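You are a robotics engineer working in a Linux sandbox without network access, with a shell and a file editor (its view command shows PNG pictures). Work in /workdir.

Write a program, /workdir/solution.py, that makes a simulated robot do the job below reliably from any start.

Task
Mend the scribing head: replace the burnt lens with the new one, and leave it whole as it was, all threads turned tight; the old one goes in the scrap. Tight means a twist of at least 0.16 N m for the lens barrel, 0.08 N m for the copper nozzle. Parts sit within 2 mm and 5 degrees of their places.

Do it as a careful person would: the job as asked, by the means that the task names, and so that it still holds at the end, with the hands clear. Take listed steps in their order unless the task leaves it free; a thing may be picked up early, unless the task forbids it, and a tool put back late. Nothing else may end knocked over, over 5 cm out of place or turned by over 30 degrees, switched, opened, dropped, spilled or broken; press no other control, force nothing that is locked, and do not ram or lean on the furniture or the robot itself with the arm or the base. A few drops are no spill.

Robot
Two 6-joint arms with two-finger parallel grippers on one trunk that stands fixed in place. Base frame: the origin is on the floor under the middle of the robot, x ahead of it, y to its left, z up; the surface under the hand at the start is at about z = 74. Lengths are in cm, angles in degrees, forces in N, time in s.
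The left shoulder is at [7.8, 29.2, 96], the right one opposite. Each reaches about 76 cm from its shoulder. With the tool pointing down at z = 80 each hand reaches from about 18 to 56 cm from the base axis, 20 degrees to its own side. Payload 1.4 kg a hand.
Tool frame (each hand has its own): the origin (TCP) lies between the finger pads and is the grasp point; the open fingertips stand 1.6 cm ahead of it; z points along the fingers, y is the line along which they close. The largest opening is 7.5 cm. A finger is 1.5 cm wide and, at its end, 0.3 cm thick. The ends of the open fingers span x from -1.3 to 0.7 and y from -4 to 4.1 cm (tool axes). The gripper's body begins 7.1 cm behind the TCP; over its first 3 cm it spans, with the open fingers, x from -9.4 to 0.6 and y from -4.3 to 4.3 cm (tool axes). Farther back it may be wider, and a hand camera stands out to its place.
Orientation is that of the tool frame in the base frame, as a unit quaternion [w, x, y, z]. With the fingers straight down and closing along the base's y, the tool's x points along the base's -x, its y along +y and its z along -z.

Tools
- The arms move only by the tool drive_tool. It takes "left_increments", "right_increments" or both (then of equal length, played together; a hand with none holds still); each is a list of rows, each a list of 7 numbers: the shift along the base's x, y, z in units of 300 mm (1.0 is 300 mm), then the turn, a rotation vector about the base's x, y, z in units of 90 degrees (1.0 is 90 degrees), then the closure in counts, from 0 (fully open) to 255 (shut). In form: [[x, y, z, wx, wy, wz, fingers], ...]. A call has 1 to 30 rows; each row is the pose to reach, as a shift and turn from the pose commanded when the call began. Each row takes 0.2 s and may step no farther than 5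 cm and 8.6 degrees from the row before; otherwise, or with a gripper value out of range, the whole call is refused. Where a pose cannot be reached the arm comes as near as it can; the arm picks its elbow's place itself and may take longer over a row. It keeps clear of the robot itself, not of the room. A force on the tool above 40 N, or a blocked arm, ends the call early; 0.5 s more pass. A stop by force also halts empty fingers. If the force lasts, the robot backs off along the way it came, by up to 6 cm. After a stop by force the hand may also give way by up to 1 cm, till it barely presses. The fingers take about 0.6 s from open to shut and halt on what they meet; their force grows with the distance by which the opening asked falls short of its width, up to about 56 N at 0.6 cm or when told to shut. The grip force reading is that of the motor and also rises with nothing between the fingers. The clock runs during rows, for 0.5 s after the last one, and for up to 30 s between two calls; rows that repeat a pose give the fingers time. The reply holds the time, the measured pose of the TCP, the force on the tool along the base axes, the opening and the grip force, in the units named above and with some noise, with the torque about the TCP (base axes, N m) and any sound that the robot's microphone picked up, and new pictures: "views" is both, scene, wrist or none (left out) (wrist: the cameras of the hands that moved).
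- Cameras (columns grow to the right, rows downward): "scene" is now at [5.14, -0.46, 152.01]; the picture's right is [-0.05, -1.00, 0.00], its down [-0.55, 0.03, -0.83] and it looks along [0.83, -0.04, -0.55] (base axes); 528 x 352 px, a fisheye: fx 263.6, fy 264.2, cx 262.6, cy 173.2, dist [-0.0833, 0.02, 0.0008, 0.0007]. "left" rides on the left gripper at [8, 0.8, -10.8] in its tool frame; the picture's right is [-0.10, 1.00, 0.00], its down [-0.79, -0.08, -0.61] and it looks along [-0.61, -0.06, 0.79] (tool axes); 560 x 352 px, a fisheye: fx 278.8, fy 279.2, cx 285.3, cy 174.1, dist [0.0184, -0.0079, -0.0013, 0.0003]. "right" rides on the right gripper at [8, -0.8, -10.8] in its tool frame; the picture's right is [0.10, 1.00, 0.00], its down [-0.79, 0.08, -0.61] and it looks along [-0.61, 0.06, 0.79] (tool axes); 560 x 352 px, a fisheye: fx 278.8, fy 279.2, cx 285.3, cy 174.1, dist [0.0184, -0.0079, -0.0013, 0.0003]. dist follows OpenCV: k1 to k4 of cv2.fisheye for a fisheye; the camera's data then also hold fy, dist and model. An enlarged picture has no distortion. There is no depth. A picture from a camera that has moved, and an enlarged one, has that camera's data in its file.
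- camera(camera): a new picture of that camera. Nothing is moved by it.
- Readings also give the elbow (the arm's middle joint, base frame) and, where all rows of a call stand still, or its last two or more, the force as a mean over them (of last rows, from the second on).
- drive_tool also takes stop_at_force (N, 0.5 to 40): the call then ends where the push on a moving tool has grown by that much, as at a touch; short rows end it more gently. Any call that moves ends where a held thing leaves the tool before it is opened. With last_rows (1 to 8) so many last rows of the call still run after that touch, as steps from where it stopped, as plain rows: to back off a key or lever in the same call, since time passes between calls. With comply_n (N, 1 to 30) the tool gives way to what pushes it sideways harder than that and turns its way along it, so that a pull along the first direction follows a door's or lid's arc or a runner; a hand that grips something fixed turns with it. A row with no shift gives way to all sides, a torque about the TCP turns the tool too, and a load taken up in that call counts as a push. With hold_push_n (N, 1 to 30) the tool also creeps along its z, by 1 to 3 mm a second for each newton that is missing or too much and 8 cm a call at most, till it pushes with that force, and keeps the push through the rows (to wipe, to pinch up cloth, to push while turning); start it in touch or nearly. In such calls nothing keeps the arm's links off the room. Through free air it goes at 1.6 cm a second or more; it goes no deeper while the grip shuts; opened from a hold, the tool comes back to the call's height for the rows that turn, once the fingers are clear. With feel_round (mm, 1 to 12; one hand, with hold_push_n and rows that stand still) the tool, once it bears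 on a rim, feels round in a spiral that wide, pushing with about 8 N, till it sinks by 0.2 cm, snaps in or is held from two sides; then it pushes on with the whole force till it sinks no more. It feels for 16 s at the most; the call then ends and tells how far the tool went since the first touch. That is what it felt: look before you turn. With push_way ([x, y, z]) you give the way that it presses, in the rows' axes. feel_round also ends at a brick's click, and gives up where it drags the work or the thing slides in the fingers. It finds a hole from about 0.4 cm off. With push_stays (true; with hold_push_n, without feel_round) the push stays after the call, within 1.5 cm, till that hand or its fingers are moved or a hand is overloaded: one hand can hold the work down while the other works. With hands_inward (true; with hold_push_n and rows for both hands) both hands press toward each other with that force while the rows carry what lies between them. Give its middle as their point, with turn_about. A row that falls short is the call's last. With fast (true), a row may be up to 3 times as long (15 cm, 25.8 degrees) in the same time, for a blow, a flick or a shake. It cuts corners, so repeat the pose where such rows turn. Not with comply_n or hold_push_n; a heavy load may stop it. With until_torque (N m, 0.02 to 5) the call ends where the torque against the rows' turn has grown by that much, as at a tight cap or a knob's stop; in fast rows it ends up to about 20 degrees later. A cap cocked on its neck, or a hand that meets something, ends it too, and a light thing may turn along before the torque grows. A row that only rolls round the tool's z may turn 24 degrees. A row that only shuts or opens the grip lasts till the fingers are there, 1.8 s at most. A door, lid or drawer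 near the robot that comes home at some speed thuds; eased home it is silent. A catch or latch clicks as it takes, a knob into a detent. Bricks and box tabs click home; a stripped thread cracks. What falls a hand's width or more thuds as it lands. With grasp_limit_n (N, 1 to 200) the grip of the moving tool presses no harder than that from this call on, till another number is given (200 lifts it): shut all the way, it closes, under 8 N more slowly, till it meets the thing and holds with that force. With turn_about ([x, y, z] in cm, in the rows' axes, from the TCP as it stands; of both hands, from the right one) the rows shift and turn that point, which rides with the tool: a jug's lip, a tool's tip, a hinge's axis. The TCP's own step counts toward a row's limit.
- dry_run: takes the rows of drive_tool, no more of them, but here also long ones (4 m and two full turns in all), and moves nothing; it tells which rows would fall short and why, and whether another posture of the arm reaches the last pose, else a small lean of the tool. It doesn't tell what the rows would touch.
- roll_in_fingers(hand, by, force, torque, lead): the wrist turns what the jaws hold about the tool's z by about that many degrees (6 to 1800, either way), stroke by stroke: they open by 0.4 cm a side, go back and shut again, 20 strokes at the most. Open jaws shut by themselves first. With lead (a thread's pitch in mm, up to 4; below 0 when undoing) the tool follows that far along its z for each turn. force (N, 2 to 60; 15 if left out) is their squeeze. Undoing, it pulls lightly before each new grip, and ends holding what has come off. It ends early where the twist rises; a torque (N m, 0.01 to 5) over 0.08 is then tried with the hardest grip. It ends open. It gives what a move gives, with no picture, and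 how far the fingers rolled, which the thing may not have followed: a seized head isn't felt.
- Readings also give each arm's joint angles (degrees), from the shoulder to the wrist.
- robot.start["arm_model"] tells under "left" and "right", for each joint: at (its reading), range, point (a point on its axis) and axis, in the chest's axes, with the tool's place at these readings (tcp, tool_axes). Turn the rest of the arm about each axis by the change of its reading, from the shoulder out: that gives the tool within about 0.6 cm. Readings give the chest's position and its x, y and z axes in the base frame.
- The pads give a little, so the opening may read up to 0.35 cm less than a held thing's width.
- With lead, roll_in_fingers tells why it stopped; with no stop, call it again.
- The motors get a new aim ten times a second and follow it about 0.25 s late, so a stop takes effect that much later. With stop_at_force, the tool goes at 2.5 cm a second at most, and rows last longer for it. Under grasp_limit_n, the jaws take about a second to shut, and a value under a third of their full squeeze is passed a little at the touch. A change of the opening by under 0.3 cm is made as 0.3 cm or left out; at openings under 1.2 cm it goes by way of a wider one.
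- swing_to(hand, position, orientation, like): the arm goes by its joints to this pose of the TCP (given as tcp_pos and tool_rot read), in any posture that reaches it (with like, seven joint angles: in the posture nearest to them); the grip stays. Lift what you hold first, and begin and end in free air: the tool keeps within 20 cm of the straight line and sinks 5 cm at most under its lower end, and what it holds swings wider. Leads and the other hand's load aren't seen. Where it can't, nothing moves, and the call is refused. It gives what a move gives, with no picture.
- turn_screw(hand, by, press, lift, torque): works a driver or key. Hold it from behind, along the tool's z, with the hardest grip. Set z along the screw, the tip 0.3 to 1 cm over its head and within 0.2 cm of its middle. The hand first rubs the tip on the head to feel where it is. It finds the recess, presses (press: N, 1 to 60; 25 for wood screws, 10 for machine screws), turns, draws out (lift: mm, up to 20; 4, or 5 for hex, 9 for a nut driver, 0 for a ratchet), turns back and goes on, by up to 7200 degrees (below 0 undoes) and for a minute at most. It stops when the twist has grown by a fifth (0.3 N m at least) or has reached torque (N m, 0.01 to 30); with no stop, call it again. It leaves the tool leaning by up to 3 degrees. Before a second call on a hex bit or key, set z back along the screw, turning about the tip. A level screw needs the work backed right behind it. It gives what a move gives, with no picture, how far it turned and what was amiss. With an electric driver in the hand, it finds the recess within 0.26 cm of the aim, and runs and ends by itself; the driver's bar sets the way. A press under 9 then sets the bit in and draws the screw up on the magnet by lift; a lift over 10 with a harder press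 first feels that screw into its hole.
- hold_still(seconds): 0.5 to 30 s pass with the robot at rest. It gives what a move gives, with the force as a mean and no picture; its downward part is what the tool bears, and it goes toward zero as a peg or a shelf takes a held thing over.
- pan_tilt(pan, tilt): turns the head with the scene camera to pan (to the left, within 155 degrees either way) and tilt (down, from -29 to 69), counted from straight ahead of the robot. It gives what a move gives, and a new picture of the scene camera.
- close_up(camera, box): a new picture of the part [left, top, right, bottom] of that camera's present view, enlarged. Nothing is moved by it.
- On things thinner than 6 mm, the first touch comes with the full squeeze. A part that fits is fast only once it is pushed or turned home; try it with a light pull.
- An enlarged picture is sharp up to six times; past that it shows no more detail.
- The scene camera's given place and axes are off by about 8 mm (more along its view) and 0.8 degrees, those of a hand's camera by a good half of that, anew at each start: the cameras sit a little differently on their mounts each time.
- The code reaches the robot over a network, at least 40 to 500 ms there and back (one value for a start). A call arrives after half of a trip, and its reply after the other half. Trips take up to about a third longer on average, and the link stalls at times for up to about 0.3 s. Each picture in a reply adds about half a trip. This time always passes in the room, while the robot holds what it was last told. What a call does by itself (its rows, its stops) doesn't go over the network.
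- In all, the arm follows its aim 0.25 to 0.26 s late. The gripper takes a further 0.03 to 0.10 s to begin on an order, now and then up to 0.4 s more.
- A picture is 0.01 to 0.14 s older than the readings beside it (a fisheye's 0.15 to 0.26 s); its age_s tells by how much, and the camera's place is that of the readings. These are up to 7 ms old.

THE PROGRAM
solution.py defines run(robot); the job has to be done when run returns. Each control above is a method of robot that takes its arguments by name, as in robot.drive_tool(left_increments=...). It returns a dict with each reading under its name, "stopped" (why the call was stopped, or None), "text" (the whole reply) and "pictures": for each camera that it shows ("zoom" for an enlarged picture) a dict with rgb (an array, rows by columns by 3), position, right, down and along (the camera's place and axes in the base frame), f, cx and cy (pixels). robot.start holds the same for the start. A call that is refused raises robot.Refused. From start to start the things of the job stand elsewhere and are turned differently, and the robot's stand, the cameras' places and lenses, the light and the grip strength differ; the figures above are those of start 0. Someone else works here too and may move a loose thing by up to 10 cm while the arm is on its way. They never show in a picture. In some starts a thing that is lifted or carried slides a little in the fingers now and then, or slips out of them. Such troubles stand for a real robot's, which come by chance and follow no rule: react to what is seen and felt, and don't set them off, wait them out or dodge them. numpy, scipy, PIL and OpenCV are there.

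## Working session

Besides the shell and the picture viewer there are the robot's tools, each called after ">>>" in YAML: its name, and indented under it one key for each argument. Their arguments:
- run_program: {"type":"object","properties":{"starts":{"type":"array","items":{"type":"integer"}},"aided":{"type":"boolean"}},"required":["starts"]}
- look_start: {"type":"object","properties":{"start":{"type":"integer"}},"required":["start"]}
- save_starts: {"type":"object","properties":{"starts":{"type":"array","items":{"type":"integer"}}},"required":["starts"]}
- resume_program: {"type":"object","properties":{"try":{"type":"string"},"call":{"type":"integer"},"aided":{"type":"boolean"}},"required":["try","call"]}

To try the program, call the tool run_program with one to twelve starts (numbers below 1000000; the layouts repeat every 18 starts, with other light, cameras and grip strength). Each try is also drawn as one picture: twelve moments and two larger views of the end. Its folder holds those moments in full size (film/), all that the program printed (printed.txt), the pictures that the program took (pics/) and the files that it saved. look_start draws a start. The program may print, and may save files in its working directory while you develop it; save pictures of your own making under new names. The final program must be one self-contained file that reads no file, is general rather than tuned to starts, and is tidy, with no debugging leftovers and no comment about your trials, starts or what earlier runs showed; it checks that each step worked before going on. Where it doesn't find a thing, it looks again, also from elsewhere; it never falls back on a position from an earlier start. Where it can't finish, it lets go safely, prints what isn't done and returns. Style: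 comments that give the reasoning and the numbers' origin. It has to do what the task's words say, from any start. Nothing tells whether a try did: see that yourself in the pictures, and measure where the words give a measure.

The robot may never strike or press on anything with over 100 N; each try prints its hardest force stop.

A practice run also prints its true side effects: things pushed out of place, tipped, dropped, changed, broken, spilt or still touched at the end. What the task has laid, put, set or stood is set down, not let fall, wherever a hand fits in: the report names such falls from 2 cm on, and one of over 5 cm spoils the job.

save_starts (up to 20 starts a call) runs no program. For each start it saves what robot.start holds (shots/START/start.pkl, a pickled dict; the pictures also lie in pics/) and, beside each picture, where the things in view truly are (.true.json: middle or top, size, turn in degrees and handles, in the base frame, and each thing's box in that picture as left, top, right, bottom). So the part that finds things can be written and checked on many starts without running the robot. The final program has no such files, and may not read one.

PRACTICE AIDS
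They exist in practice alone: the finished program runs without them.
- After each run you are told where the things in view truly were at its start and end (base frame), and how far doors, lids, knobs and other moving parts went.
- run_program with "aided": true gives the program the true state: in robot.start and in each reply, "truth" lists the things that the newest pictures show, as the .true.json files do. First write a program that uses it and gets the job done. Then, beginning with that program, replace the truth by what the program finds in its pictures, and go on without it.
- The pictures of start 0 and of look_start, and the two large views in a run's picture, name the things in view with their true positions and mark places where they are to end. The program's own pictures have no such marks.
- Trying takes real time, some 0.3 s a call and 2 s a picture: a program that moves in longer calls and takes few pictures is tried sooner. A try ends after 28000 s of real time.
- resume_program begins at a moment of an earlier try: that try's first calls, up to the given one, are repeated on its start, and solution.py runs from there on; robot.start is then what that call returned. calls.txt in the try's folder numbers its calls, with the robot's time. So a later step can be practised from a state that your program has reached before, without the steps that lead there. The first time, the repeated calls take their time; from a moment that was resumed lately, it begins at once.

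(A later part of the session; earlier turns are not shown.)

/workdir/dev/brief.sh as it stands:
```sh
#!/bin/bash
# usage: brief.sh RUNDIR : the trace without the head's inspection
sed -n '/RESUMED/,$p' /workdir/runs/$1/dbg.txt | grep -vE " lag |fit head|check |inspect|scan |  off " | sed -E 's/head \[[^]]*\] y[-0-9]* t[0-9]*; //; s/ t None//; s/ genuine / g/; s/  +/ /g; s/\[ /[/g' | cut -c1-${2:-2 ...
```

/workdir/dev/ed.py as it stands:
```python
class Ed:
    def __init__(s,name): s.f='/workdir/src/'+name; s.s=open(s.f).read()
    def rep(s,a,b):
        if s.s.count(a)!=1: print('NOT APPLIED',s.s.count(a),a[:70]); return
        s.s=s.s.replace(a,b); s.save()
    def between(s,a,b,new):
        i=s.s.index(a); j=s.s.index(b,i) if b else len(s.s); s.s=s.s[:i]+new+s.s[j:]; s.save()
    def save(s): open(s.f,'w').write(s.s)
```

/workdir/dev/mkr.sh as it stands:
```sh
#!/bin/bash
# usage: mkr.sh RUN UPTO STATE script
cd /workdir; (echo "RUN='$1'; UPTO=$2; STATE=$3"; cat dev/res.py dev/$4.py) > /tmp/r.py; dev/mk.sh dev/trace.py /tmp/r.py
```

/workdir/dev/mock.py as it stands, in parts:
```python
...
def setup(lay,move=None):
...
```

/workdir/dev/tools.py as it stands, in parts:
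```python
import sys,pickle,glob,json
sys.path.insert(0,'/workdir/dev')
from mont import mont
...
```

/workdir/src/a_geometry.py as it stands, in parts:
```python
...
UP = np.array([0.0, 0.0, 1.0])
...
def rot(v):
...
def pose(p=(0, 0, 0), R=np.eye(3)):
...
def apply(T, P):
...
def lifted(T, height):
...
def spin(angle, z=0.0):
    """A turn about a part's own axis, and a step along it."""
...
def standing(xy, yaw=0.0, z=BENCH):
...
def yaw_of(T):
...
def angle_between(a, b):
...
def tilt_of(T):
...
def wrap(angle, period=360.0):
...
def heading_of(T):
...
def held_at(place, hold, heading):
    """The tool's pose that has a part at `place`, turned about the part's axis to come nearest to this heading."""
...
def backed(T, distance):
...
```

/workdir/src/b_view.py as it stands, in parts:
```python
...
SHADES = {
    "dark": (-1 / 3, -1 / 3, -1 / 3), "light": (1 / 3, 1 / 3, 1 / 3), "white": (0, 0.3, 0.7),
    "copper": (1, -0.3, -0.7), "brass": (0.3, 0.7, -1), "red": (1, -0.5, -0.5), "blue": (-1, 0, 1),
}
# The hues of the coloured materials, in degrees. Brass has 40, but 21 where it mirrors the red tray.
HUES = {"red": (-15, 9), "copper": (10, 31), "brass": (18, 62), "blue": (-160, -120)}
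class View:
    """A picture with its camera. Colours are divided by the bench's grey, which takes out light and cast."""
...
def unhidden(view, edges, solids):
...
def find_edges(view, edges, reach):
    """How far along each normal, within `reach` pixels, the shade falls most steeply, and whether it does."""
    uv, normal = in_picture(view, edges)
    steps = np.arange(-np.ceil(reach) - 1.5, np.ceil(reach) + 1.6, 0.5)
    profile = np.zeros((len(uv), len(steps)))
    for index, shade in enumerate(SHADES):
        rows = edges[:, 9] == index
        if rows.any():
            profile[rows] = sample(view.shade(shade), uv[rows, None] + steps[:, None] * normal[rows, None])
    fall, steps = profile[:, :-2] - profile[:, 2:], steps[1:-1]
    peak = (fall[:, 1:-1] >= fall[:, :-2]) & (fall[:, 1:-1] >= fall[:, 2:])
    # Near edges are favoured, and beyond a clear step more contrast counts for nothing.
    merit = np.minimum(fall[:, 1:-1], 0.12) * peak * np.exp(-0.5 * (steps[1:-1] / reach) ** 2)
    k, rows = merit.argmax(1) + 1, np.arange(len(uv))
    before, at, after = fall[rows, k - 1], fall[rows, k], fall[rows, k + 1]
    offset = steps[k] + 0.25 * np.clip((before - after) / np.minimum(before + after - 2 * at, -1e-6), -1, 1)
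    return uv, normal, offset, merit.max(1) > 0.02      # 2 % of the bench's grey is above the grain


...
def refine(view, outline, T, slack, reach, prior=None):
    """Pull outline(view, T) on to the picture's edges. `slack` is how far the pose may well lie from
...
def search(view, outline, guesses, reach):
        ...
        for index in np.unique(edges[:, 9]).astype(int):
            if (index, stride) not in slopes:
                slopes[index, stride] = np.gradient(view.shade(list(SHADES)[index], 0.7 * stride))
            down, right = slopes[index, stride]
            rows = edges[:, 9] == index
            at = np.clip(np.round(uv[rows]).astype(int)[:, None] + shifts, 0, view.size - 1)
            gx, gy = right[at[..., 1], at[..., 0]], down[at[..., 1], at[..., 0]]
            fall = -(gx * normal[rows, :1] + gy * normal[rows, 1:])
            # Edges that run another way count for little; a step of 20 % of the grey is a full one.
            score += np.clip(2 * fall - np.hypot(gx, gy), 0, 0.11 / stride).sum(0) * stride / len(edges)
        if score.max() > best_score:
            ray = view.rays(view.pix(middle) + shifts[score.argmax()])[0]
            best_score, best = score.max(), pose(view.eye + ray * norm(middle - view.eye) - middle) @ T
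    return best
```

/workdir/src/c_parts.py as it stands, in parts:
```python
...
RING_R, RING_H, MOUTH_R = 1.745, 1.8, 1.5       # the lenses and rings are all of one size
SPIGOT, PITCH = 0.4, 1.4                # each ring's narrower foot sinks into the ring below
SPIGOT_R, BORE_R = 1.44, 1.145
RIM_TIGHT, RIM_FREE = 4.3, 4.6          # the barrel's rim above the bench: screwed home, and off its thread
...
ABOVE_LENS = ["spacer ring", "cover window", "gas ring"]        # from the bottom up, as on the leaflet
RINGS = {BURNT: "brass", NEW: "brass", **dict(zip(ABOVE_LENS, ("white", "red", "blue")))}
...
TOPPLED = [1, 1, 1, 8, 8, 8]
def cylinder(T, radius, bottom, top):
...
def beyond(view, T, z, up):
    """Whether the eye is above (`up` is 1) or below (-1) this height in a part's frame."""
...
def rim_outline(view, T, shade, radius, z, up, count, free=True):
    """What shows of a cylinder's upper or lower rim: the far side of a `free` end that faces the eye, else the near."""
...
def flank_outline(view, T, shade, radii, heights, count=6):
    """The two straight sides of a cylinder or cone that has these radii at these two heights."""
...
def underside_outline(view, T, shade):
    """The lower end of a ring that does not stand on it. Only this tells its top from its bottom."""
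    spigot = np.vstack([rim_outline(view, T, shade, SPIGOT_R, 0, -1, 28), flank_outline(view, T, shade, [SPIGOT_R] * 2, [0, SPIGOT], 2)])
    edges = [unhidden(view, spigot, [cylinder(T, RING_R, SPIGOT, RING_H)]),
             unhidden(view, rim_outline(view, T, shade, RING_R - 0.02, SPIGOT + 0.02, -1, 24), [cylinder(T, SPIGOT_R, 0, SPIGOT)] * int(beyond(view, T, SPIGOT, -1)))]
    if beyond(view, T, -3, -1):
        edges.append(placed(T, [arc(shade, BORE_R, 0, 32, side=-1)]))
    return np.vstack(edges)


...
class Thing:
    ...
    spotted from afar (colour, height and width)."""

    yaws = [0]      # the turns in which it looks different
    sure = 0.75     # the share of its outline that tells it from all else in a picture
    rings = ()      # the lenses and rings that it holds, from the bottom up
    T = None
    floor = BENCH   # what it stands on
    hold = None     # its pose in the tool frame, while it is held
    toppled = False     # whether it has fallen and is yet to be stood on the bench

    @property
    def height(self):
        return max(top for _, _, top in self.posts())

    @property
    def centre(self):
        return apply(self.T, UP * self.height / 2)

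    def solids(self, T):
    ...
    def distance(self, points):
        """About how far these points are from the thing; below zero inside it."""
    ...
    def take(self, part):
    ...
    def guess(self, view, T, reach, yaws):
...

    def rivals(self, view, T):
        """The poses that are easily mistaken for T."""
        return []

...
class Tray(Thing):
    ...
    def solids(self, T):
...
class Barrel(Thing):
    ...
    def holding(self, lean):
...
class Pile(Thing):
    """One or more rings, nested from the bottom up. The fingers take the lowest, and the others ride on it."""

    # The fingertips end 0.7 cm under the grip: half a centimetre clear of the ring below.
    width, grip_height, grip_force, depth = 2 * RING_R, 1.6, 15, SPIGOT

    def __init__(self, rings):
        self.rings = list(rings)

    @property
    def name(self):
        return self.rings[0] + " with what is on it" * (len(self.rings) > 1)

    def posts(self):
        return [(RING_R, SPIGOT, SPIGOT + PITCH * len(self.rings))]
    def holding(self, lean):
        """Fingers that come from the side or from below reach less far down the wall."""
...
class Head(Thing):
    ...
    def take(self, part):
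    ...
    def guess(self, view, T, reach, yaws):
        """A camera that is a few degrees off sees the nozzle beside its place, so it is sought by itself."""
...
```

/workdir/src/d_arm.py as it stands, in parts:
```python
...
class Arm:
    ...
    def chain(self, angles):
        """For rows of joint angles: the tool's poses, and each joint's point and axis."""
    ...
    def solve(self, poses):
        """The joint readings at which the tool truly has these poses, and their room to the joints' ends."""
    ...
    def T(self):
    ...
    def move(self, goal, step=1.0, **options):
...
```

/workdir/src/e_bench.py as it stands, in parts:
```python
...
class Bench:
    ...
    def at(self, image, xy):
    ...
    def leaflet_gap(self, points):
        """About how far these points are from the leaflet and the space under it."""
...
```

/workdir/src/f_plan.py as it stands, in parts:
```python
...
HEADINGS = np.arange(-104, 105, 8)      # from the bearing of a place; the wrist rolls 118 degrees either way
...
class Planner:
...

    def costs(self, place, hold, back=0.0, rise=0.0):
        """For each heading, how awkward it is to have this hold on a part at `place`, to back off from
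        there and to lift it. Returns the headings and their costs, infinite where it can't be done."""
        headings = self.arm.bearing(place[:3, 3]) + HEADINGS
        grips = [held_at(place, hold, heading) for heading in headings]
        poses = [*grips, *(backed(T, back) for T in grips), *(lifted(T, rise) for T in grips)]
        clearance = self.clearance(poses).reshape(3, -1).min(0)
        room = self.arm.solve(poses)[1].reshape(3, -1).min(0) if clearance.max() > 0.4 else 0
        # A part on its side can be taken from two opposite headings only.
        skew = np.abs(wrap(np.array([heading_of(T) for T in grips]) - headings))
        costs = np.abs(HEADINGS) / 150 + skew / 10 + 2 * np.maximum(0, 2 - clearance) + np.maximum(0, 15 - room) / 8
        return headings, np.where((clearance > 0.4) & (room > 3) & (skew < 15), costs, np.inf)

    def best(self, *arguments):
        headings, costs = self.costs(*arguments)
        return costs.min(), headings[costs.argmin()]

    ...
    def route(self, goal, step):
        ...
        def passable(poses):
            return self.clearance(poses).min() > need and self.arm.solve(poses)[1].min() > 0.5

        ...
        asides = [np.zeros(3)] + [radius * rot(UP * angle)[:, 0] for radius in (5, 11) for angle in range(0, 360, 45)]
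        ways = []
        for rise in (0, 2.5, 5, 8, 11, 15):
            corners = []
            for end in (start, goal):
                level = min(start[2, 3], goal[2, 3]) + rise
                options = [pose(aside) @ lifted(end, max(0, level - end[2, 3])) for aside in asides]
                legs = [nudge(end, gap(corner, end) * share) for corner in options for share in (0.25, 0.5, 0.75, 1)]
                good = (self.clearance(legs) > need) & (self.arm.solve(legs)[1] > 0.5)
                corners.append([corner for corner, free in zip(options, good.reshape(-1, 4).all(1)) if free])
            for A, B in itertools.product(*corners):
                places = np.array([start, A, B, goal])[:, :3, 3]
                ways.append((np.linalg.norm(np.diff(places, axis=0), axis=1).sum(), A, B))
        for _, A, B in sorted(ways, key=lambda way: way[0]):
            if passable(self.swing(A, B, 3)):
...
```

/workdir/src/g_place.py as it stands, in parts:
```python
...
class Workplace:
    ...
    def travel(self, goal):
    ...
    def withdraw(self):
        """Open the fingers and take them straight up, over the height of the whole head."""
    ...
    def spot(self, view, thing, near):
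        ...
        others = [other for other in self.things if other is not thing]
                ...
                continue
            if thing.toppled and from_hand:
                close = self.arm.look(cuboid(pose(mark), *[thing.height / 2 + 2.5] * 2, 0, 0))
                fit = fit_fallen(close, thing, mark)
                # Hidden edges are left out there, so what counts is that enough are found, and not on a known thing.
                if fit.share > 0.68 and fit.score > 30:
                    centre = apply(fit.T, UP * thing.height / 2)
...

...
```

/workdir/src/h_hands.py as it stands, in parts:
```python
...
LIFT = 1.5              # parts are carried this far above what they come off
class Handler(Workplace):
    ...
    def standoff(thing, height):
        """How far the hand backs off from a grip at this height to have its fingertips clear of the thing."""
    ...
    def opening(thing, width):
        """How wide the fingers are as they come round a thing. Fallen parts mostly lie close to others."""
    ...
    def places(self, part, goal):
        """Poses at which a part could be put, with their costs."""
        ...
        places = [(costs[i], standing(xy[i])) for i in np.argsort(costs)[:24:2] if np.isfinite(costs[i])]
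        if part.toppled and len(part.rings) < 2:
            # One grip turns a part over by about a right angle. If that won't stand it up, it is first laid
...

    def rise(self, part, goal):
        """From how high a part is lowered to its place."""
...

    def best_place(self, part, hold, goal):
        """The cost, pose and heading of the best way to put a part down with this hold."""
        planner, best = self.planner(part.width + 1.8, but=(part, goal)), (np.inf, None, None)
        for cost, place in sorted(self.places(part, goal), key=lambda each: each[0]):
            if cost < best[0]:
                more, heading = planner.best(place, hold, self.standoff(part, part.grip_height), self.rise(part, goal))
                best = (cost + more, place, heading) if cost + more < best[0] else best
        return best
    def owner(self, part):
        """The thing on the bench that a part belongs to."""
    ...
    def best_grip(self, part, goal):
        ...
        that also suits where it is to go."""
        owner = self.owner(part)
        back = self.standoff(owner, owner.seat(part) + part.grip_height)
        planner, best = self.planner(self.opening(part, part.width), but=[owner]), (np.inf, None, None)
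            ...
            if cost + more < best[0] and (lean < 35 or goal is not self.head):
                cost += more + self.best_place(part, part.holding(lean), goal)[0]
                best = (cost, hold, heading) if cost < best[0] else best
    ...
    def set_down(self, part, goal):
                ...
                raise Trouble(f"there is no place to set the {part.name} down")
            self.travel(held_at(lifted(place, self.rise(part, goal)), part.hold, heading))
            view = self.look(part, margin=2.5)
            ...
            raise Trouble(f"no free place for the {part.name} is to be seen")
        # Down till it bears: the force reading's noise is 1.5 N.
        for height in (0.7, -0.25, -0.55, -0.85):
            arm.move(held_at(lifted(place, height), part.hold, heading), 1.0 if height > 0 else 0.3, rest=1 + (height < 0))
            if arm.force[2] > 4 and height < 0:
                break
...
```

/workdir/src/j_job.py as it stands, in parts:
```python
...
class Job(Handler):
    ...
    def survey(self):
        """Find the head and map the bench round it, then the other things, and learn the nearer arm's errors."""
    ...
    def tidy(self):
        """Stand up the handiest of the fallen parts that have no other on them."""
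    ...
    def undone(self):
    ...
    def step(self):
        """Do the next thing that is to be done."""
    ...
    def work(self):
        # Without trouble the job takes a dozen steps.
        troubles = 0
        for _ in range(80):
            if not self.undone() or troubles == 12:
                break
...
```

View /workdir/pics/m.png

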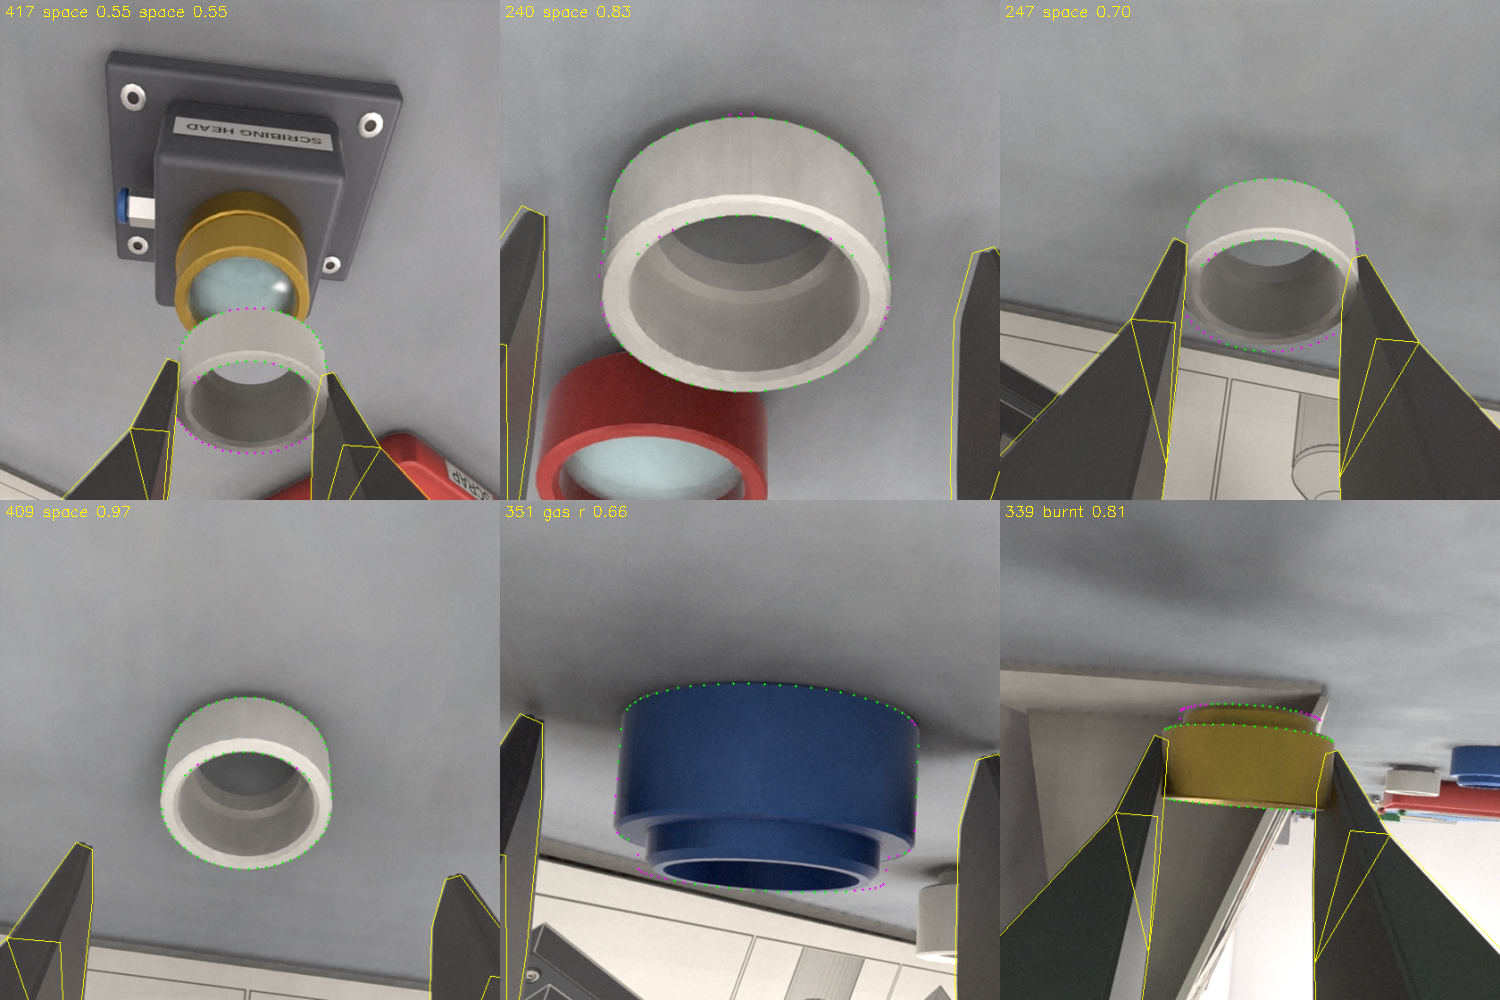

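```bash
cd /workdir/dev; cat > /tmp/e.py <<'E'
import sys; sys.path.insert(0,'/workdir/dev')
from ed import Ed
e=Ed('b_view.py')
e.rep('''    fall, steps = profile[:, :-2] - profile[:, 2:], steps[1:-1]
''','''    fall, steps = profile[:, :-2] - profile[:, 2:], steps[1:-1]
    fall = np.where(edges[:, 9:] == WHITE, np.abs(fall), fall)
''')
e.rep('''            # Edges that run another way count for little''','''            fall = np.abs(fall) if index == WHITE else fall
            # Edges that run another way count for little''')
e.rep('''# The hues of the coloured''','''WHITE = list(SHADES).index("white")     # in shadow it is darker than the bench, so its edges count either way
# The hues of the coloured''')
e=Ed('c_parts.py')
e.rep('''    spigot = np.vstack([rim_outline(view, T, shade, SPIGOT_R, 0, -1, 28), flank_outline(view, T, shade, [SPIGOT_R] * 2, [0, SPIGOT], 2)])
    edges = [unhidden(view, spigot, [cylinder(T, RING_R, SPIGOT, RING_H)]),
             unhidden(view, rim_outline(view, T, shade, RING_R - 0.02, SPIGOT + 0.02, -1, 24), [cylinder(T, SPIGOT_R, 0, SPIGOT)] * int(beyond(view, T, SPIGOT, -1)))]
''','''    spigot = np.vstack([rim_outline(view, T, shade, SPIGOT_R - CH[0], CH[1], -1, 28),
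                        flank_outline(view, T, shade, [SPIGOT_R] * 2, [0.1, SPIGOT], 2)])
    shoulder = rim_outline(view, T, shade, RING_R - 0.02, SPIGOT + 0.02, -1, 24)
    edges = [unhidden(view, spigot, [cylinder(T, RING_R, SPIGOT, RING_H)]),
             unhidden(view, shoulder, [cylinder(T, SPIGOT_R, 0, SPIGOT)])]
''')
E
python3 /tmp/e.py; cat > ringb.py <<'E'
from tools import *
import tools
cases=[]
for d in ['029_start73']:
    L=pickle.load(open(f'/workdir/runs/{d}/log.pkl','rb')); F=pickle.load(open(f'/workdir/runs/{d}/fits.pkl','rb'))
    for f in F:
        if f[1] in RINGS and f[0] in (138,140,146,153,156,158,165,255,257,262,268,271,287,299,301,304,316,332,334,339,349,351,359):
            v=View(L[f[0]][2]['pictures']['zoom']); v.T=f[3]; v.covers=f[7]; p=Pile([f[1]]); p.toppled=True
            tools.CH=(0.05,0.02); T=f[5] if f[2]>0.6 else p.guess(v,f[6],2.5,[0])
            cases.append((f[0],v,p,T))
for r,c,z in [(1.44,0,0),(1.44,0.1,0),(1.44,0.15,0),(1.4,0.05,0.02),(1.4,0.1,0.02),(1.4,0.15,0.0),(1.36,0.05,0.02),(1.36,0.1,0.02),(1.36,0.1,0.0),(1.36,0.03,0.06),(1.4,0.03,0.08),(1.44,0.03,0.12)]:
    tools.SPIGOT_R=r; tools.CH=(c,z)
    s=[refine(v,p.visible,T,TOPPLED,0.4).share for i,v,p,T in cases]
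    print(r,c,z,round(np.mean(s),3),' '.join(f'{x*100:.0f}' for x in s))
E
OMP_NUM_THREADS=1 python3 ringb.py
```

```text
1.44 0 0 0.775 100 88 95 100 100 85 80 83 83 71 83 53 56 77 64 58 56 78 66 80 79 66 82
1.44 0.1 0 0.782 100 90 95 100 100 85 76 91 71 72 88 58 60 53 67 58 53 87 74 78 87 71 82
1.44 0.15 0 0.873 100 90 95 100 100 85 78 100 78 76 99 87 87 82 78 81 70 100 82 81 94 77 89
1.4 0.05 0.02 0.829 100 88 95 100 100 85 78 96 71 70 92 82 82 74 68 72 64 87 79 77 87 74 83
1.4 0.1 0.02 0.886 100 88 95 100 100 85 90 100 79 75 100 89 88 83 80 77 82 100 93 78 91 78 86
1.4 0.15 0.0 0.893 100 88 95 100 100 85 90 98 79 75 100 89 86 84 84 81 81 100 92 84 89 82 92
1.36 0.05 0.02 0.873 100 88 95 100 100 80 86 98 76 75 99 90 87 83 77 80 76 100 88 77 91 76 86
1.36 0.1 0.02 0.869 100 88 95 100 98 80 88 100 78 75 100 83 82 85 77 78 82 99 81 77 83 80 90
1.36 0.1 0.0 0.89 100 88 95 100 100 80 90 98 79 75 100 89 91 82 85 81 71 100 92 84 93 83 92
1.36 0.03 0.06 0.844 100 88 95 100 96 80 80 98 76 74 88 83 81 85 65 79 82 90 74 100 74 66 86
1.4 0.03 0.08 0.814 100 88 95 100 96 85 76 92 74 67 80 83 79 85 63 79 82 77 54 100 74 59 82
1.44 0.03 0.12 0.781 100 90 95 100 89 85 69 85 71 61 61 81 81 87 64 71 77 69 54 95 72 56 82
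```

```bash
cd /workdir/dev; cat > /tmp/e.py <<'E'
import sys; sys.path.insert(0,'/workdir/dev')
from ed import Ed
e=Ed('c_parts.py')
e.rep('SPIGOT_R - CH[0], CH[1], -1, 28)','SPIGOT_R - 0.15, 0, -1, 28)')
e.rep('[0.1, SPIGOT], 2)','[0.15, SPIGOT], 2)')
e.rep('SPIGOT_R, BORE_R = 1.44, 1.145','SPIGOT_R, BORE_R = 1.4, 1.145           # it ends in a chamfer of 0.15 cm')
e=Ed('g_place.py')
e.rep('''            if thing.toppled and from_hand:
                close''','''            if thing.toppled and from_hand:
                # In one attitude or another, a ring would pass for the collar or the nozzle.
                if any(other.distance(np.linspace(view.eye, mark, 100)).min() < -0.5 for other in others):
                    continue
                close''')
e=Ed('j_job.py')
e.rep('''        # Without trouble the job takes a dozen steps.
        troubles = 0
        for _ in range(80):
            if not self.undone() or troubles == 12:''','''        # Without trouble the job takes a dozen steps; a pile that has fallen apart adds some thirty.
        troubles = 0
        for _ in range(120):
            if not self.undone() or troubles == 20:''')
E
python3 /tmp/e.py; ./mkr.sh 020_start77 119 1 r4
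```

```text
(no output)
```

>>> resume_program:
  try: "020_start77"
  call: 119
  aided: true

```text
start 77: the program ran to its end; ended at 4312 s after 1977 calls; force stops 0; side effects: none; picture: runs/030_start77/film.png
truly, at the start (base frame, cm): scribing head middle [29.6, 8.6, 76.6], turned -17.0 degrees; lens middle [32.1, 23.0, 74.9], turned -17.0 degrees; lens barrel middle [29.6, 8.6, 82.7], turned -17.0 degrees; copper nozzle middle [29.6, 8.6, 87.5], turned -17.0 degrees; scrap top [22.0, 39.6, 74.4], turned 131.0 degrees; scrap tray middle [22.0, 39.6, 75.1], turned -49.0 degrees; leaflet middle [51.5, 27.9, 88.3], turned -45.0 degrees; white hose plug middle [1.4, 53.4, 74.7], turned -135.0 degrees; lens coaster middle [45.6, 8.8, 74.3], turned -45.0 degrees; blue hose plug middle [3.3, 57.4, 74.7], turned -135.0 degrees
truly, at the end (base frame, cm): scribing head middle [29.6, 8.4, 76.6], turned -15.0 degrees; lens middle [47.5, -1.5, 74.9], turned -81.0 degrees; spacer ring middle [32.2, 30.8, 74.9], turned -123.0 degrees; cover window middle [42.3, 11.0, 75.3], turned 165.0 degrees; gas ring middle [23.5, 21.0, 75.7], turned -26.0 degrees; lens barrel middle [37.2, -1.4, 78.4], turned 98.0 degrees; copper nozzle middle [37.2, -1.4, 83.2], turned 98.0 degrees; burnt lens middle [25.5, 11.9, 75.7], turned 99.0 degrees; scrap top [22.0, 39.6, 74.4], turned 131.0 degrees; scrap tray middle [22.0, 39.6, 75.1], turned -49.0 degrees; leaflet middle [52.0, 28.8, 88.3], turned -47.0 degrees; white hose plug middle [1.4, 53.4, 74.7], turned -135.0 degrees; blue hose plug middle [3.3, 57.4, 74.7], turned -135.0 degrees; yellow hose plug middle [-2.6, 51.5, 74.7], turned -135.0 degrees; lens coaster middle [45.6, 8.8, 74.3],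 turned -45.0 degrees
Trouble: the burnt lens is out of reach.
Trouble: the hand was stopped in row 28 (left hand): the arm was blocked; the commanded pose is now the measured one.
Not finished: the new lens is not in the head; the head is not whole; the threads are not tight; the burnt lens has not been seen in the scrap.
```

```bash
cd /workdir; dev/brief.sh 030_start77 | grep -vE "route|fit |squeeze" | head -50; dev/brief.sh 030_start77 | grep -E "pick|make_room|find_missing|!!" | awk '{print $2,$3}' | sort | uniq -c
```

```text
 15 RESUMED
 19 TRUE lens [31.4, 12.6, 75.4] y26 t27; spacer [32.4, 19.0, 74.9] y134 t0; cover [42.3, 11.0, 75.3] y166 t167; gas [46.6, 10.1, 75.5] y-150 t180; barrel [37.2, -1.5, 78.4] y99 t0; burnt [25.5, 11.9, 75.7] y99 t52
 19 find_missing 
 24 spot barrel 0 [38. -0.6 79. ] axis [-0.02 0.01 1. ] toppled True
 37 spot burnt lens 1 [26.1 12.7 75.8] axis [-0.77 0.17 0.61] toppled True
 38 spot cover window 1 [42.9 12.1 75.2] axis [0.17 -0.11 -0.98] toppled True
 39 spot gas ring 1 [47.2 11.2 75.3] axis [-0.02 0.01 -1. ] toppled True
 40 spot new lens 1 [32. 13.5 75.4] axis [0.13 0.44 0.89] toppled True
 52 spot spacer ring 1 [33.2 20.1 75.1] axis [-0.05 -0.06 1. ] toppled True
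 52 TRUE lens [31.4, 12.6, 75.4] y26 t27; spacer [32.4, 19.0, 74.9] y134 t0; cover [42.3, 11.0, 75.3] y166 t167; gas [46.6, 10.1, 75.5] y-150 t180; barrel [37.2, -1.5, 78.4] y99 t0; burnt [25.5, 11.9, 75.7] y99 t52
 52 pick barrel
 60 set_down barrel t 309.6
 67 TRUE lens [31.4, 12.6, 75.4] y26 t27; spacer [32.4, 19.0, 74.9] y134 t0; cover [42.3, 11.0, 75.3] y166 t167; gas [46.6, 10.1, 75.5] y-150 t180; barrel [37.2, -1.4, 78.4] y98 t0; burnt [25.5, 11.9, 75.7] y99 t52
 67 pick spacer ring
 75 set_down spacer ring t 347.1
 82 TRUE lens [31.4, 12.6, 75.4] y26 t27; spacer [32.0, 30.6, 74.9] y-123 t0; cover [42.3, 11.0, 75.3] y166 t167; gas [46.6, 10.1, 75.5] y-150 t180; barrel [37.2, -1.4, 78.4] y98 t0; burnt [25.5, 11.9, 75.7] y99 t52
 82 pick new lens
 91 set_down new lens t 389.7
 99 TRUE lens [37.8, 18.5, 74.9] y-62 t0; spacer [32.0, 30.6, 74.9] y-123 t0; cover [42.3, 11.0, 75.3] y166 t167; gas [46.6, 10.1, 75.5] y-150 t180; barrel [37.2, -1.4, 78.4] y98 t0; burnt [25.5, 11.9, 75.7] y99 t52
 99 make_room burnt lens
 99 pick new lens
 108 set_down new lens t 437.7
 116 TRUE lens [47.5, -1.5, 74.9] y-81 t0; spacer [32.0, 30.6, 74.9] y-123 t0; cover [42.3, 11.0, 75.3] y166 t167; gas [46.6, 10.1, 75.5] y-150 t180; barrel [37.2, -1.4, 78.4] y98 t0; burnt [25.5, 11.9, 75.7] y99 t52
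 116 TRUE lens [47.5, -1.5, 74.9] y-81 t0; spacer [32.0, 30.6, 74.9] y-123 t0; cover [42.3, 11.0, 75.3] y166 t167; gas [46.6, 10.1, 75.5] y-150 t180; barrel [37.2, -1.4, 78.4] y98 t0; burnt [25.5, 11.9, 75.7] y99 t52
 116 make_room burnt lens
 116 !! the burnt lens is out of reach
 120 TRUE lens [47.5, -1.5, 74.9] y-81 t0; spacer [32.0, 30.6, 74.9] y-123 t0; cover [42.3, 11.0, 75.3] y166 t167; gas [46.6, 10.1, 75.5] y-150 t180; barrel [37.2, -1.4, 78.4] y98 t0; burnt [25.5, 11.9, 75.7] y99 t52
 120 pick gas ring
 128 set_down gas ring t 497.8
 129 TEXT ['the left forearm leant on something, up to 14 N', 'stops so far: 1', 'stopped in row 28 (left hand): the arm was blocked; the commanded pose is now the measured one']
 129 !! the hand was stopped in row 28 (left hand): the arm was blocked; the commanded pose is now the measured one
 129 set_down gas ring t 504.4
 137 TRUE lens [47.5, -1.5, 74.9] y-81 t0; spacer [32.2, 30.8, 74.9] y-123 t0; cover [42.3, 11.0, 75.3] y165 t167; gas [24.0, 18.8, 75.8] y-32 t90; barrel [37.2, -1.4, 78.4] y98 t0; burnt [25.5, 11.9, 75.7] y99 t52
 141 TRUE lens [47.5, -1.5, 74.9] y-81 t0; spacer [32.2, 30.8, 74.9] y-123 t0; cover [42.3, 11.0, 75.3] y165 t167; gas [24.0, 18.8, 75.8] y-32 t90; barrel [37.2, -1.4, 78.4] y98 t0; burnt [25.5, 11.9, 75.7] y99 t52
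 141 pick gas ring
 149 set_down gas ring t 548.7
 157 TRUE lens [47.5, -1.5, 74.9] y-81 t0; spacer [32.2, 30.8, 74.9] y-123 t0; cover [42.3, 11.0, 75.3] y165 t167; gas [23.9, 20.8, 75.8] y-26 t90; barrel [37.2, -1.4, 78.4] y98 t0; burnt [25.5, 11.9, 75.7] y99 t52
 157 pick gas ring
 166 set_down gas ring t 581.7
 174 TRUE lens [47.5, -1.5, 74.9] y-81 t0; spacer [32.2, 30.8, 74.9] y-123 t0; cover [42.3, 11.0, 75.3] y165 t167; gas [23.9, 20.8, 75.8] y-26 t90; barrel [37.2, -1.4, 78.4] y98 t0; burnt [25.5, 11.9, 75.7] y99 t52
 174 pick gas ring
 182 set_down gas ring t 611.4
 190 TRUE lens [47.5, -1.5, 74.9] y-81 t0; spacer [32.2, 30.8, 74.9] y-123 t0; cover [42.3, 11.0, 75.3] y165 t167; gas [23.9, 20.8, 75.7] y-26 t90; barrel [37.2, -1.4, 78.4] y98 t0; burnt [25.5, 11.9, 75.7] y99 t52
 190 pick gas ring
 199 set_down gas ring t 642.7
 207 TRUE lens [47.5, -1.5, 74.9] y-81 t0; spacer [32.2, 30.8, 74.9] y-123 t0; cover [42.3, 11.0, 75.3] y165 t167; gas [24.0, 20.7, 75.8] y-26 t90; barrel [37.2, -1.4, 78.4] y98 t0; burnt [25.5, 11.9, 75.7] y99 t52
 207 pick gas ring
 215 set_down gas ring t 670.2
 223 TRUE lens [47.5, -1.5, 74.9] y-81 t0; spacer [32.2, 30.8, 74.9] y-123 t0; cover [42.3, 11.0, 75.3] y165 t167; gas [24.0, 20.8, 75.8] y-26 t90; barrel [37.2, -1.4, 78.4] y98 t0; burnt [25.5, 11.9, 75.7] y99 t52
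 223 pick gas ring
      2 !! the
      1 find_missing 
      2 make_room burnt
      1 pick barrel
    110 pick gas
      2 pick new
      1 pick spacer
```

View /workdir/runs/030_start77/film.png

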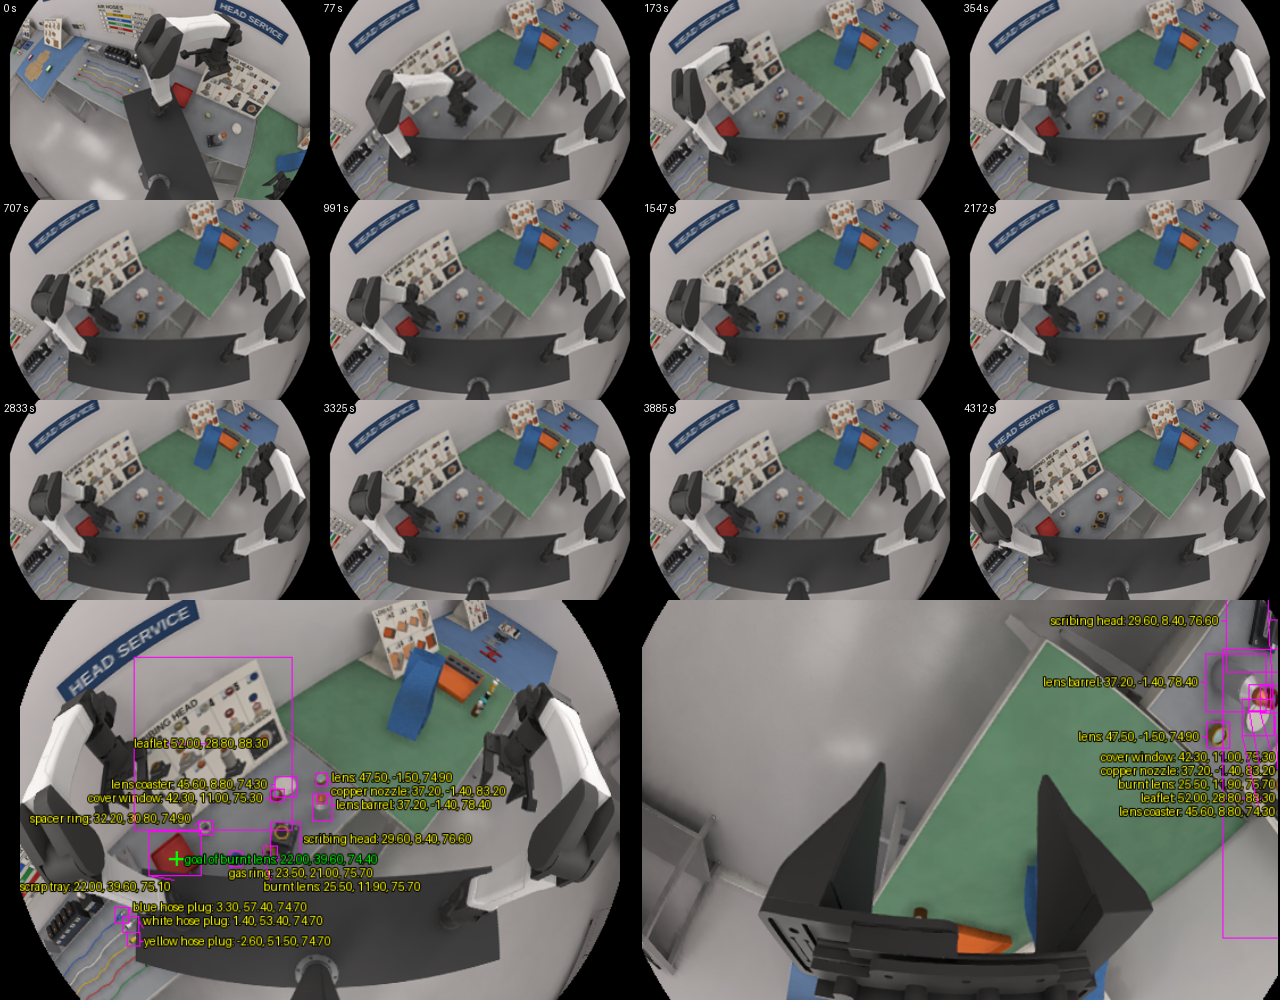

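```bash
cd /workdir/dev; cat > m9.py <<'E'
from mock import *
L=pickle.load(open('/workdir/runs/030_start77/log.pkl','rb'))
j=setup(5); j.survey()
a=j.arms[0]; print(a.points,a.axes,a.limits,a.tool[:3,3])
print(j.bench.leaflet[:3,3],yaw_of(j.bench.leaflet))
for i in (127,128,129,130):
    a.take(L[i][2]); T,p,ax=a.chain(a.angles); p=p[0]
    print(i,a.angles,T[0,:3,3],T[0,:3,2]); print(p)
    print(j.bench.leaflet_gap(np.linspace(p[2],p[3],8)),j.bench.leaflet_gap(p[3:]))
print(L[129][2]['text'][-500:])
E
OMP_NUM_THREADS=1 python3 m9.py; grep -E "^ 12[0-9]" ../runs/030_start77/dbg.txt | grep route
```

```text
[[  5.99  30.01  91.91]
 [  7.99  30.09  96.  ]
 [  3.83  29.91 122.07]
 [ 28.84  31.   125.22]
 [ 32.76  31.17 117.81]
 [ 28.81  31.01 114.29]] [[ 0.    0.   -1.  ]
 [-0.04  1.    0.  ]
 [-0.04  1.    0.  ]
 [-0.04  1.    0.  ]
 [ 1.    0.04 -0.  ]
 [ 0.   -0.    1.  ]] [[-148.  173.]
 [ -88.  118.]
 [   2.  175.]
 [ -88.   88.]
 [   2.  178.]
 [-118.  118.]] [ 24.37  31.07 101.21]
[46.69 21.98 74.  ] 46.0
127 [ 20.4  37.2 129.  -34.3  72.2 -11.3] [45.96 10.61 75.76] [ 0.56 -0.53 -0.64]
[[  5.99  30.01  91.91]
 [  7.86  29.31  96.  ]
 [ 22.82  23.75 117.03]
 [ 33.76  19.69  94.66]
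 [ 41.39  16.85  92.66]
 [ 40.89  15.88  87.48]]
[33.07 31.04 29.   26.96 24.92 22.88 20.85 18.81] [18.81 14.99 13.59]
128 [ 20.4  33.1 129.1 -30.3  72.2 -11.3] [45.95 10.61 77.72] [ 0.56 -0.53 -0.64]
[[  5.99  30.01  91.91]
 [  7.86  29.31  96.  ]
 [ 21.37  24.28 118.12]
 [ 33.75  19.69  96.62]
 [ 41.38  16.85  94.61]
 [ 40.88  15.89  89.43]]
[34.12 32.06 30.   27.94 25.88 23.82 21.76 19.7 ] [19.7  15.88 14.47]
129 [  0.7  36.3 113.9  52.2  62.3  50.6] [30.46 18.98 81.07] [-0.34 -0.46 -0.82]
[[  5.99  30.01  91.91]
 [  7.99  29.98  96.  ]
 [ 23.61  29.79 117.28]
 [ 41.    29.59  98.99]
 [ 41.82  29.58  90.65]
 [ 36.97  27.99  89.26]]
[28.81 26.11 23.42 20.72 18.02 15.32 12.62  9.92] [9.92 5.65 9.05]
130 [ -4.   34.5 130.7  40.5  57.7  50.7] [24.75 19.53 79.12] [-0.33 -0.56 -0.76]
[[  5.99  30.01  91.91]
 [  7.99  30.14  96.  ]
 [ 22.9   31.19 117.76]
 [ 34.93  32.04  95.6 ]
 [ 35.27  32.06  87.22]
 [ 30.57  29.84  86.24]]
[28.58 26.01 23.43 20.86 18.29 15.72 13.15 10.58] [10.58  6.57 10.47]
0.01, -0.01]
right_opening: 7.5
right_grip_force: 0.1
right_joint angles: [-20.0, 2.8, 0.0, 95.0, 82.2, 90.1, 0.0]
right_elbow: [9.11, -31.1, 122.4]
left joints allow a turn about the tool's z of: [180.0, -60.0]
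the left forearm leant on something, up to 14 N
chest position: [-0.01, -0.01, 96.0]
chest axes: [[1.0, 0.0, 0.0], [0.0, 1.0, 0.0], [0.0, 0.0, 1.0]]
head pan, tilt: [-0.1, 62.0]
stops so far: 1
stopped in row 28 (left hand): the arm was blocked; the commanded pose is now the measured one
 121   route 9 to [44.62 13.39 78.29] hd -41 lean 51 clear 1.5
 128   route 31 to [24.68 20.03 78.61] hd 60 lean 38 clear 1.3
 129   route 4 to [24.68 20.03 78.61] hd 60 lean 38 clear 1.8
```

```bash
cd /workdir/dev; cat > /tmp/e.py <<'E'
import sys; sys.path.insert(0,'/workdir/dev')
from ed import Ed
e=Ed('f_plan.py')
e.rep('''    def costs(self, place, hold''','''    def room(self, poses):
        """Degrees left to the joints' ends. The wrist's motors stand out by 7.5 cm, and a centimetre
        between them and the leaflet counts as 3 degrees."""
        angles, room = self.arm.solve(poses)
        wrist = self.arm.chain(angles)[1][:, 3:5].reshape(-1, 3)
        return np.minimum(room, 3 * (self.bench.leaflet_gap(wrist).reshape(-1, 2).min(1) - 7.5))

    def costs(self, place, hold''')
e.rep("room = self.arm.solve(poses)[1].reshape(3, -1)","room = self.room(poses).reshape(3, -1)")
e.rep("self.arm.solve(poses)[1].min() > 0.5","self.room(poses).min() > 0.5")
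e.rep("(self.arm.solve(legs)[1] > 0.5)","(self.room(legs) > 0.5)")
E
python3 /tmp/e.py; cat > mock2.py <<'E'
# random fallen parts: can the planner stand them up?
from mock import *
import io, contextlib
kind=sys.argv[1]; rng=np.random.default_rng(1)
for lay in map(int,sys.argv[2:]):
    j0=setup(lay)
    for i in range(4): j0.step()       # barrel on the bench
    res=[]; t0=time.time(); rng=np.random.default_rng(lay)
    for trial in range(3):
        j=setup(lay); 
        for i in range(4): j.step()
        j.head.rings=[]; j.withdraw()
        if kind=='barrel': part=j.barrel; j.things.remove(part)
        else: part=Pile([ABOVE_LENS[1]])
        part.toppled=True
        for _ in range(1000):
            xy=j.head.T[:2,3]+rng.normal(0,9,2)
            R=pose(UP*RING_H,rot([180,0,0])) if kind=='inv' else pose(UP*part.width/2,rot([0,90,0]))@spin(0,-part.height/2)
            part.T=standing(xy,rng.uniform(0,360))@R
            pts=np.vstack(part.solids(part.T))
            if j.bench.at(j.bench.room,xy[None])[0]>1 and all(t.distance(pts).min()>0.3 for t in j.things): break
        j.things.append(part); n=0; out=''
        try:
            while part.toppled and n<5: j.tidy(); n+=1
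            out=str(n) if not part.toppled else 'LOOP'
        except Trouble as e: out=f'X{n}:{str(e)[-12:]}'
        res.append(out+('' if out.isdigit() else f'@{xy.round()}'))
    print(lay,kind,*res,f'{time.time()-t0:.0f}s',flush=True)
E
(OMP_NUM_THREADS=1 timeout 570 python3 mock2.py ring 0 1 2 3 4 5 6 7 8 > /tmp/a.txt 2>&1 &  OMP_NUM_THREADS=1 timeout 570 python3 mock2.py ring 9 10 11 12 13 14 15 16 17 >/tmp/b.txt 2>&1; wait); cat /tmp/a.txt /tmp/b.txt | cut -c1-200
```

```text
0 ring 2 1 1 104s
1 ring 2 2 1 122s
2 ring LOOP@[37. -9.] LOOP@[35. -7.] LOOP@[ 37. -23.] 180s
3 ring X4:out of reach@[ 42. -12.] 1 3 100s
9 ring 1 LOOP@[55.  1.] 3 210s
10 ring LOOP@[ 26. -12.] LOOP@[ 32. -12.] 1 132s
11 ring LOOP@[24. -1.] 1 LOOP@[ 27. -11.] 119s
```

```bash
cd /workdir/dev; cat > /tmp/e.py <<'E'
import sys; sys.path.insert(0,'/workdir/dev')
from ed import Ed
e=Ed('f_plan.py')
e.between('''        grips = [held_at(place, hold, heading) for heading in headings]''','''    def best(self''','''        grips = np.array([held_at(place, hold, heading) for heading in headings])
        # A part on its side can be taken from two opposite headings only, and nothing from below.
        skew = np.abs(wrap(np.array([heading_of(T) for T in grips]) - headings))
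        costs = np.where((skew < 15) & (grips[:, 2, 2] < -0.4), np.abs(HEADINGS) / 150 + skew / 10, np.inf)
        for measure, least, ample, weight in ((self.clearance, 0.4, 2, 2), (self.room, 3, 15, 1 / 8)):
            left = np.isfinite(costs)
            if left.any():
                value = measure([*grips[left], *backed(grips[left], back), *lifted(grips[left], rise)]).reshape(3, -1).min(0)
                costs[left] += np.where(value > least, weight * np.maximum(0, ample - value), np.inf)
        return headings, costs

''')
e=Ed('c_parts.py')
e.rep('''    toppled = False     # whether it has fallen and is yet to be stood on the bench
''','''    toppled = False     # whether it has fallen and is yet to be stood on the bench
    settles = (0, 0)    # from what tilt it drops to rest when it is let go: on its foot, and on its side
''')
e.rep('''    def rivals(self, view, T):
        """The poses that''','''    def eased(self, hold, place):
        """A hold to set a fallen part down by. It arrives tilted, which spares the hand as much lean."""
        lean = wrap(np.degrees(np.arctan2(hold[0, 2], -hold[2, 2])) + tilt_of(place), 180)
        tilt = np.clip(lean - np.clip(lean, -15, 35), *self.settles[tilt_of(place) > 45] * np.array([-1, 1])) * self.toppled
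        middle = apply(hold, UP * self.height / 2)
        return pose(middle, rot([0, tilt, 0])) @ pose(-middle) @ hold

    def rivals(self, view, T):
        """The poses that''')
e.rep('''    width, grip_height, grip_force, depth = 2 * RING_R, 1.6, 15, SPIGOT
''','''    width, grip_height, grip_force, depth = 2 * RING_R, 1.6, 15, SPIGOT
    settles = (24, 11)      # half of what would tip it over
''')
e=Ed('h_hands.py')
e.between('''        if part.toppled and len(part.rings) < 2:''','''    def rise(self''','''        return places + self.lying_places(part, places[::2]) if part.toppled and len(part.rings) < 2 else places

    def lying_places(self, part, places):
        """One grip turns a part over by about a right angle. If that won't stand it up, it is first laid
        on its side, in such a way that the next grip will."""
        planner, back = self.planner(self.opening(part, part.width), but=[part]), self.standoff(part, part.grip_height)
        lying = pose(UP * part.width / 2, rot([0, 90, 0])) @ spin(0, -part.height / 2)
        options = {}
        for (index, (cost, place)), hold in itertools.product(enumerate(places), map(part.holding, (-45, 45, 60))):
            cost += planner.best(place, part.eased(hold, place), back, LIFT)[0]
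            for turn in range(0, 360, 45) if np.isfinite(cost) else ():
                total = 8 + cost + planner.best(place @ spin(turn) @ lying, hold, back, LIFT)[0]
                options[index, turn] = min(total, options.get((index, turn), np.inf))
        return [(cost, places[index][1] @ spin(turn) @ lying) for (index, turn), cost in options.items()]

''')
e.rep('''    def best_place(self, part, hold, goal):''','''    def best_place(self, part, hold, goal, places=None):''')
e.rep('''sorted(self.places(part, goal), key=lambda each: each[0]):
            if cost < best[0]:
                more, heading = planner.best(place, hold, self.standoff(part, part.grip_height), self.rise(part, goal))
''','''sorted(places or self.places(part, goal), key=lambda each: each[0]):
            if cost < best[0]:
                more, heading = planner.best(place, part.eased(hold, place), back, self.rise(part, goal))
''')
e.rep('''but=(part, goal)), (np.inf, None, None)
''','''but=(part, goal)), (np.inf, None, None)
        back = self.standoff(part, part.grip_height)
''')
e.rep('''        owner = self.owner(part)
        back = self.standoff(owner''','''        owner, places = self.owner(part), self.places(part, goal)
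        back = self.standoff(owner''')
e.rep("self.best_place(part, part.holding(lean), goal)[0]","self.best_place(part, part.holding(lean), goal, places)[0]")
e.rep("self.travel(held_at(lifted(place, self.rise(part, goal)), part.hold, heading))","self.travel(held_at(lifted(place, self.rise(part, goal)), part.eased(part.hold, place), heading))")
e.rep('''        # Down till it bears: the force reading's noise is 1.5 N.
        for height in (0.7, -0.25, -0.55, -0.85):
            arm.move(held_at(lifted(place, height), part.hold, heading), 1.0 if height > 0 else 0.3, rest=1 + (height < 0))
''','''        # Down till it bears: the force reading's noise is 1.5 N. A tilted ring bears sooner, by 0.02 cm a degree.
        hold = part.eased(part.hold, place)
        level = lifted(place, 0.02 * angle_between(hold[:3, 2], part.hold[:3, 2]))
        for height in (0.7, -0.25, -0.55, -0.85):
            arm.move(held_at(lifted(level, height), hold, heading), 1.0 if height > 0 else 0.3, rest=1 + (height < 0))
''')
E
python3 /tmp/e.py; cat > m9.py <<'E'
from tools import *
p=Pile(['gas ring']); p.toppled=True
lying = pose(UP * p.width / 2, rot([0, 90, 0]))
for h in (15,60,-45,135,-135,100):
    for place in (standing((0,0)),standing((0,0))@lying):
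        o=[]
        for hold in (p.holding(h),p.eased(p.holding(h),place)):
            T=min((held_at(place,hold,hd) for hd in (0,180)),key=lambda T:T[2,2]); o.append(round(np.degrees(np.arctan2(T[2,0],-T[2,2]))))
        print(h,round(tilt_of(place)),o)
E
python3 m9.py
```

```text
15 0 [-15, -15]
15 90 [75, 64]
60 0 [-60, -36]
60 90 [30, 30]
-45 0 [45, 35]
-45 90 [-45, -34]
135 0 [-135, -145]
135 90 [-45, -34]
-135 0 [135, 159]
-135 90 [45, 35]
100 0 [-100, -124]
100 90 [-10, -10]
```

```bash
cd /workdir/dev; sed -i 's/np.arctan2(hold\[0, 2\], -hold\[2, 2\])) + tilt_of/np.arctan2(-hold[0, 2], -hold[2, 2])) + tilt_of/; s/pose(middle, rot(\[0, tilt, 0\]))/pose(middle, rot([0, -tilt, 0]))/' ../src/c_parts.py; python3 m9.py | tr '\n' ';'; echo; (OMP_NUM_THREADS=1 timeout 570 python3 mock2.py ring 0 1 2 3 4 5 6 7 8 > /tmp/a.txt 2>&1 &  OMP_NUM_THREADS=1 timeout 570 python3 mock2.py ring 9 10 11 12 13 14 15 16 17 >/tmp/b.txt 2>&1; wait); cat /tmp/a.txt /tmp/b.txt | cut -c1-200
```

```text
15 0 [-15, -15];15 90 [75, 64];60 0 [-60, -36];60 90 [30, 19];-45 0 [45, 21];-45 90 [-45, -35];135 0 [-135, -159];135 90 [-45, -35];-135 0 [135, 145];-135 90 [45, 34];100 0 [-100, -124];100 90 [-10, -10];
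0 ring 1 1 1 91s
1 ring 1 2 1 99s
2 ring 2 1 LOOP@[ 37. -23.] 82s
3 ring X4:out of reach@[ 42. -12.] 1 3 120s
4 ring 1 X0:out of reach@[ 47. -36.] 2 89s
9 ring 1 2 2 135s
10 ring 2 1 1 81s
11 ring 2 1 2 58s
12 ring 1 1 2 60s
13 ring 2 1 X1:out of reach@[43.  1.] 80s
14 ring 2 1 1 110s
```

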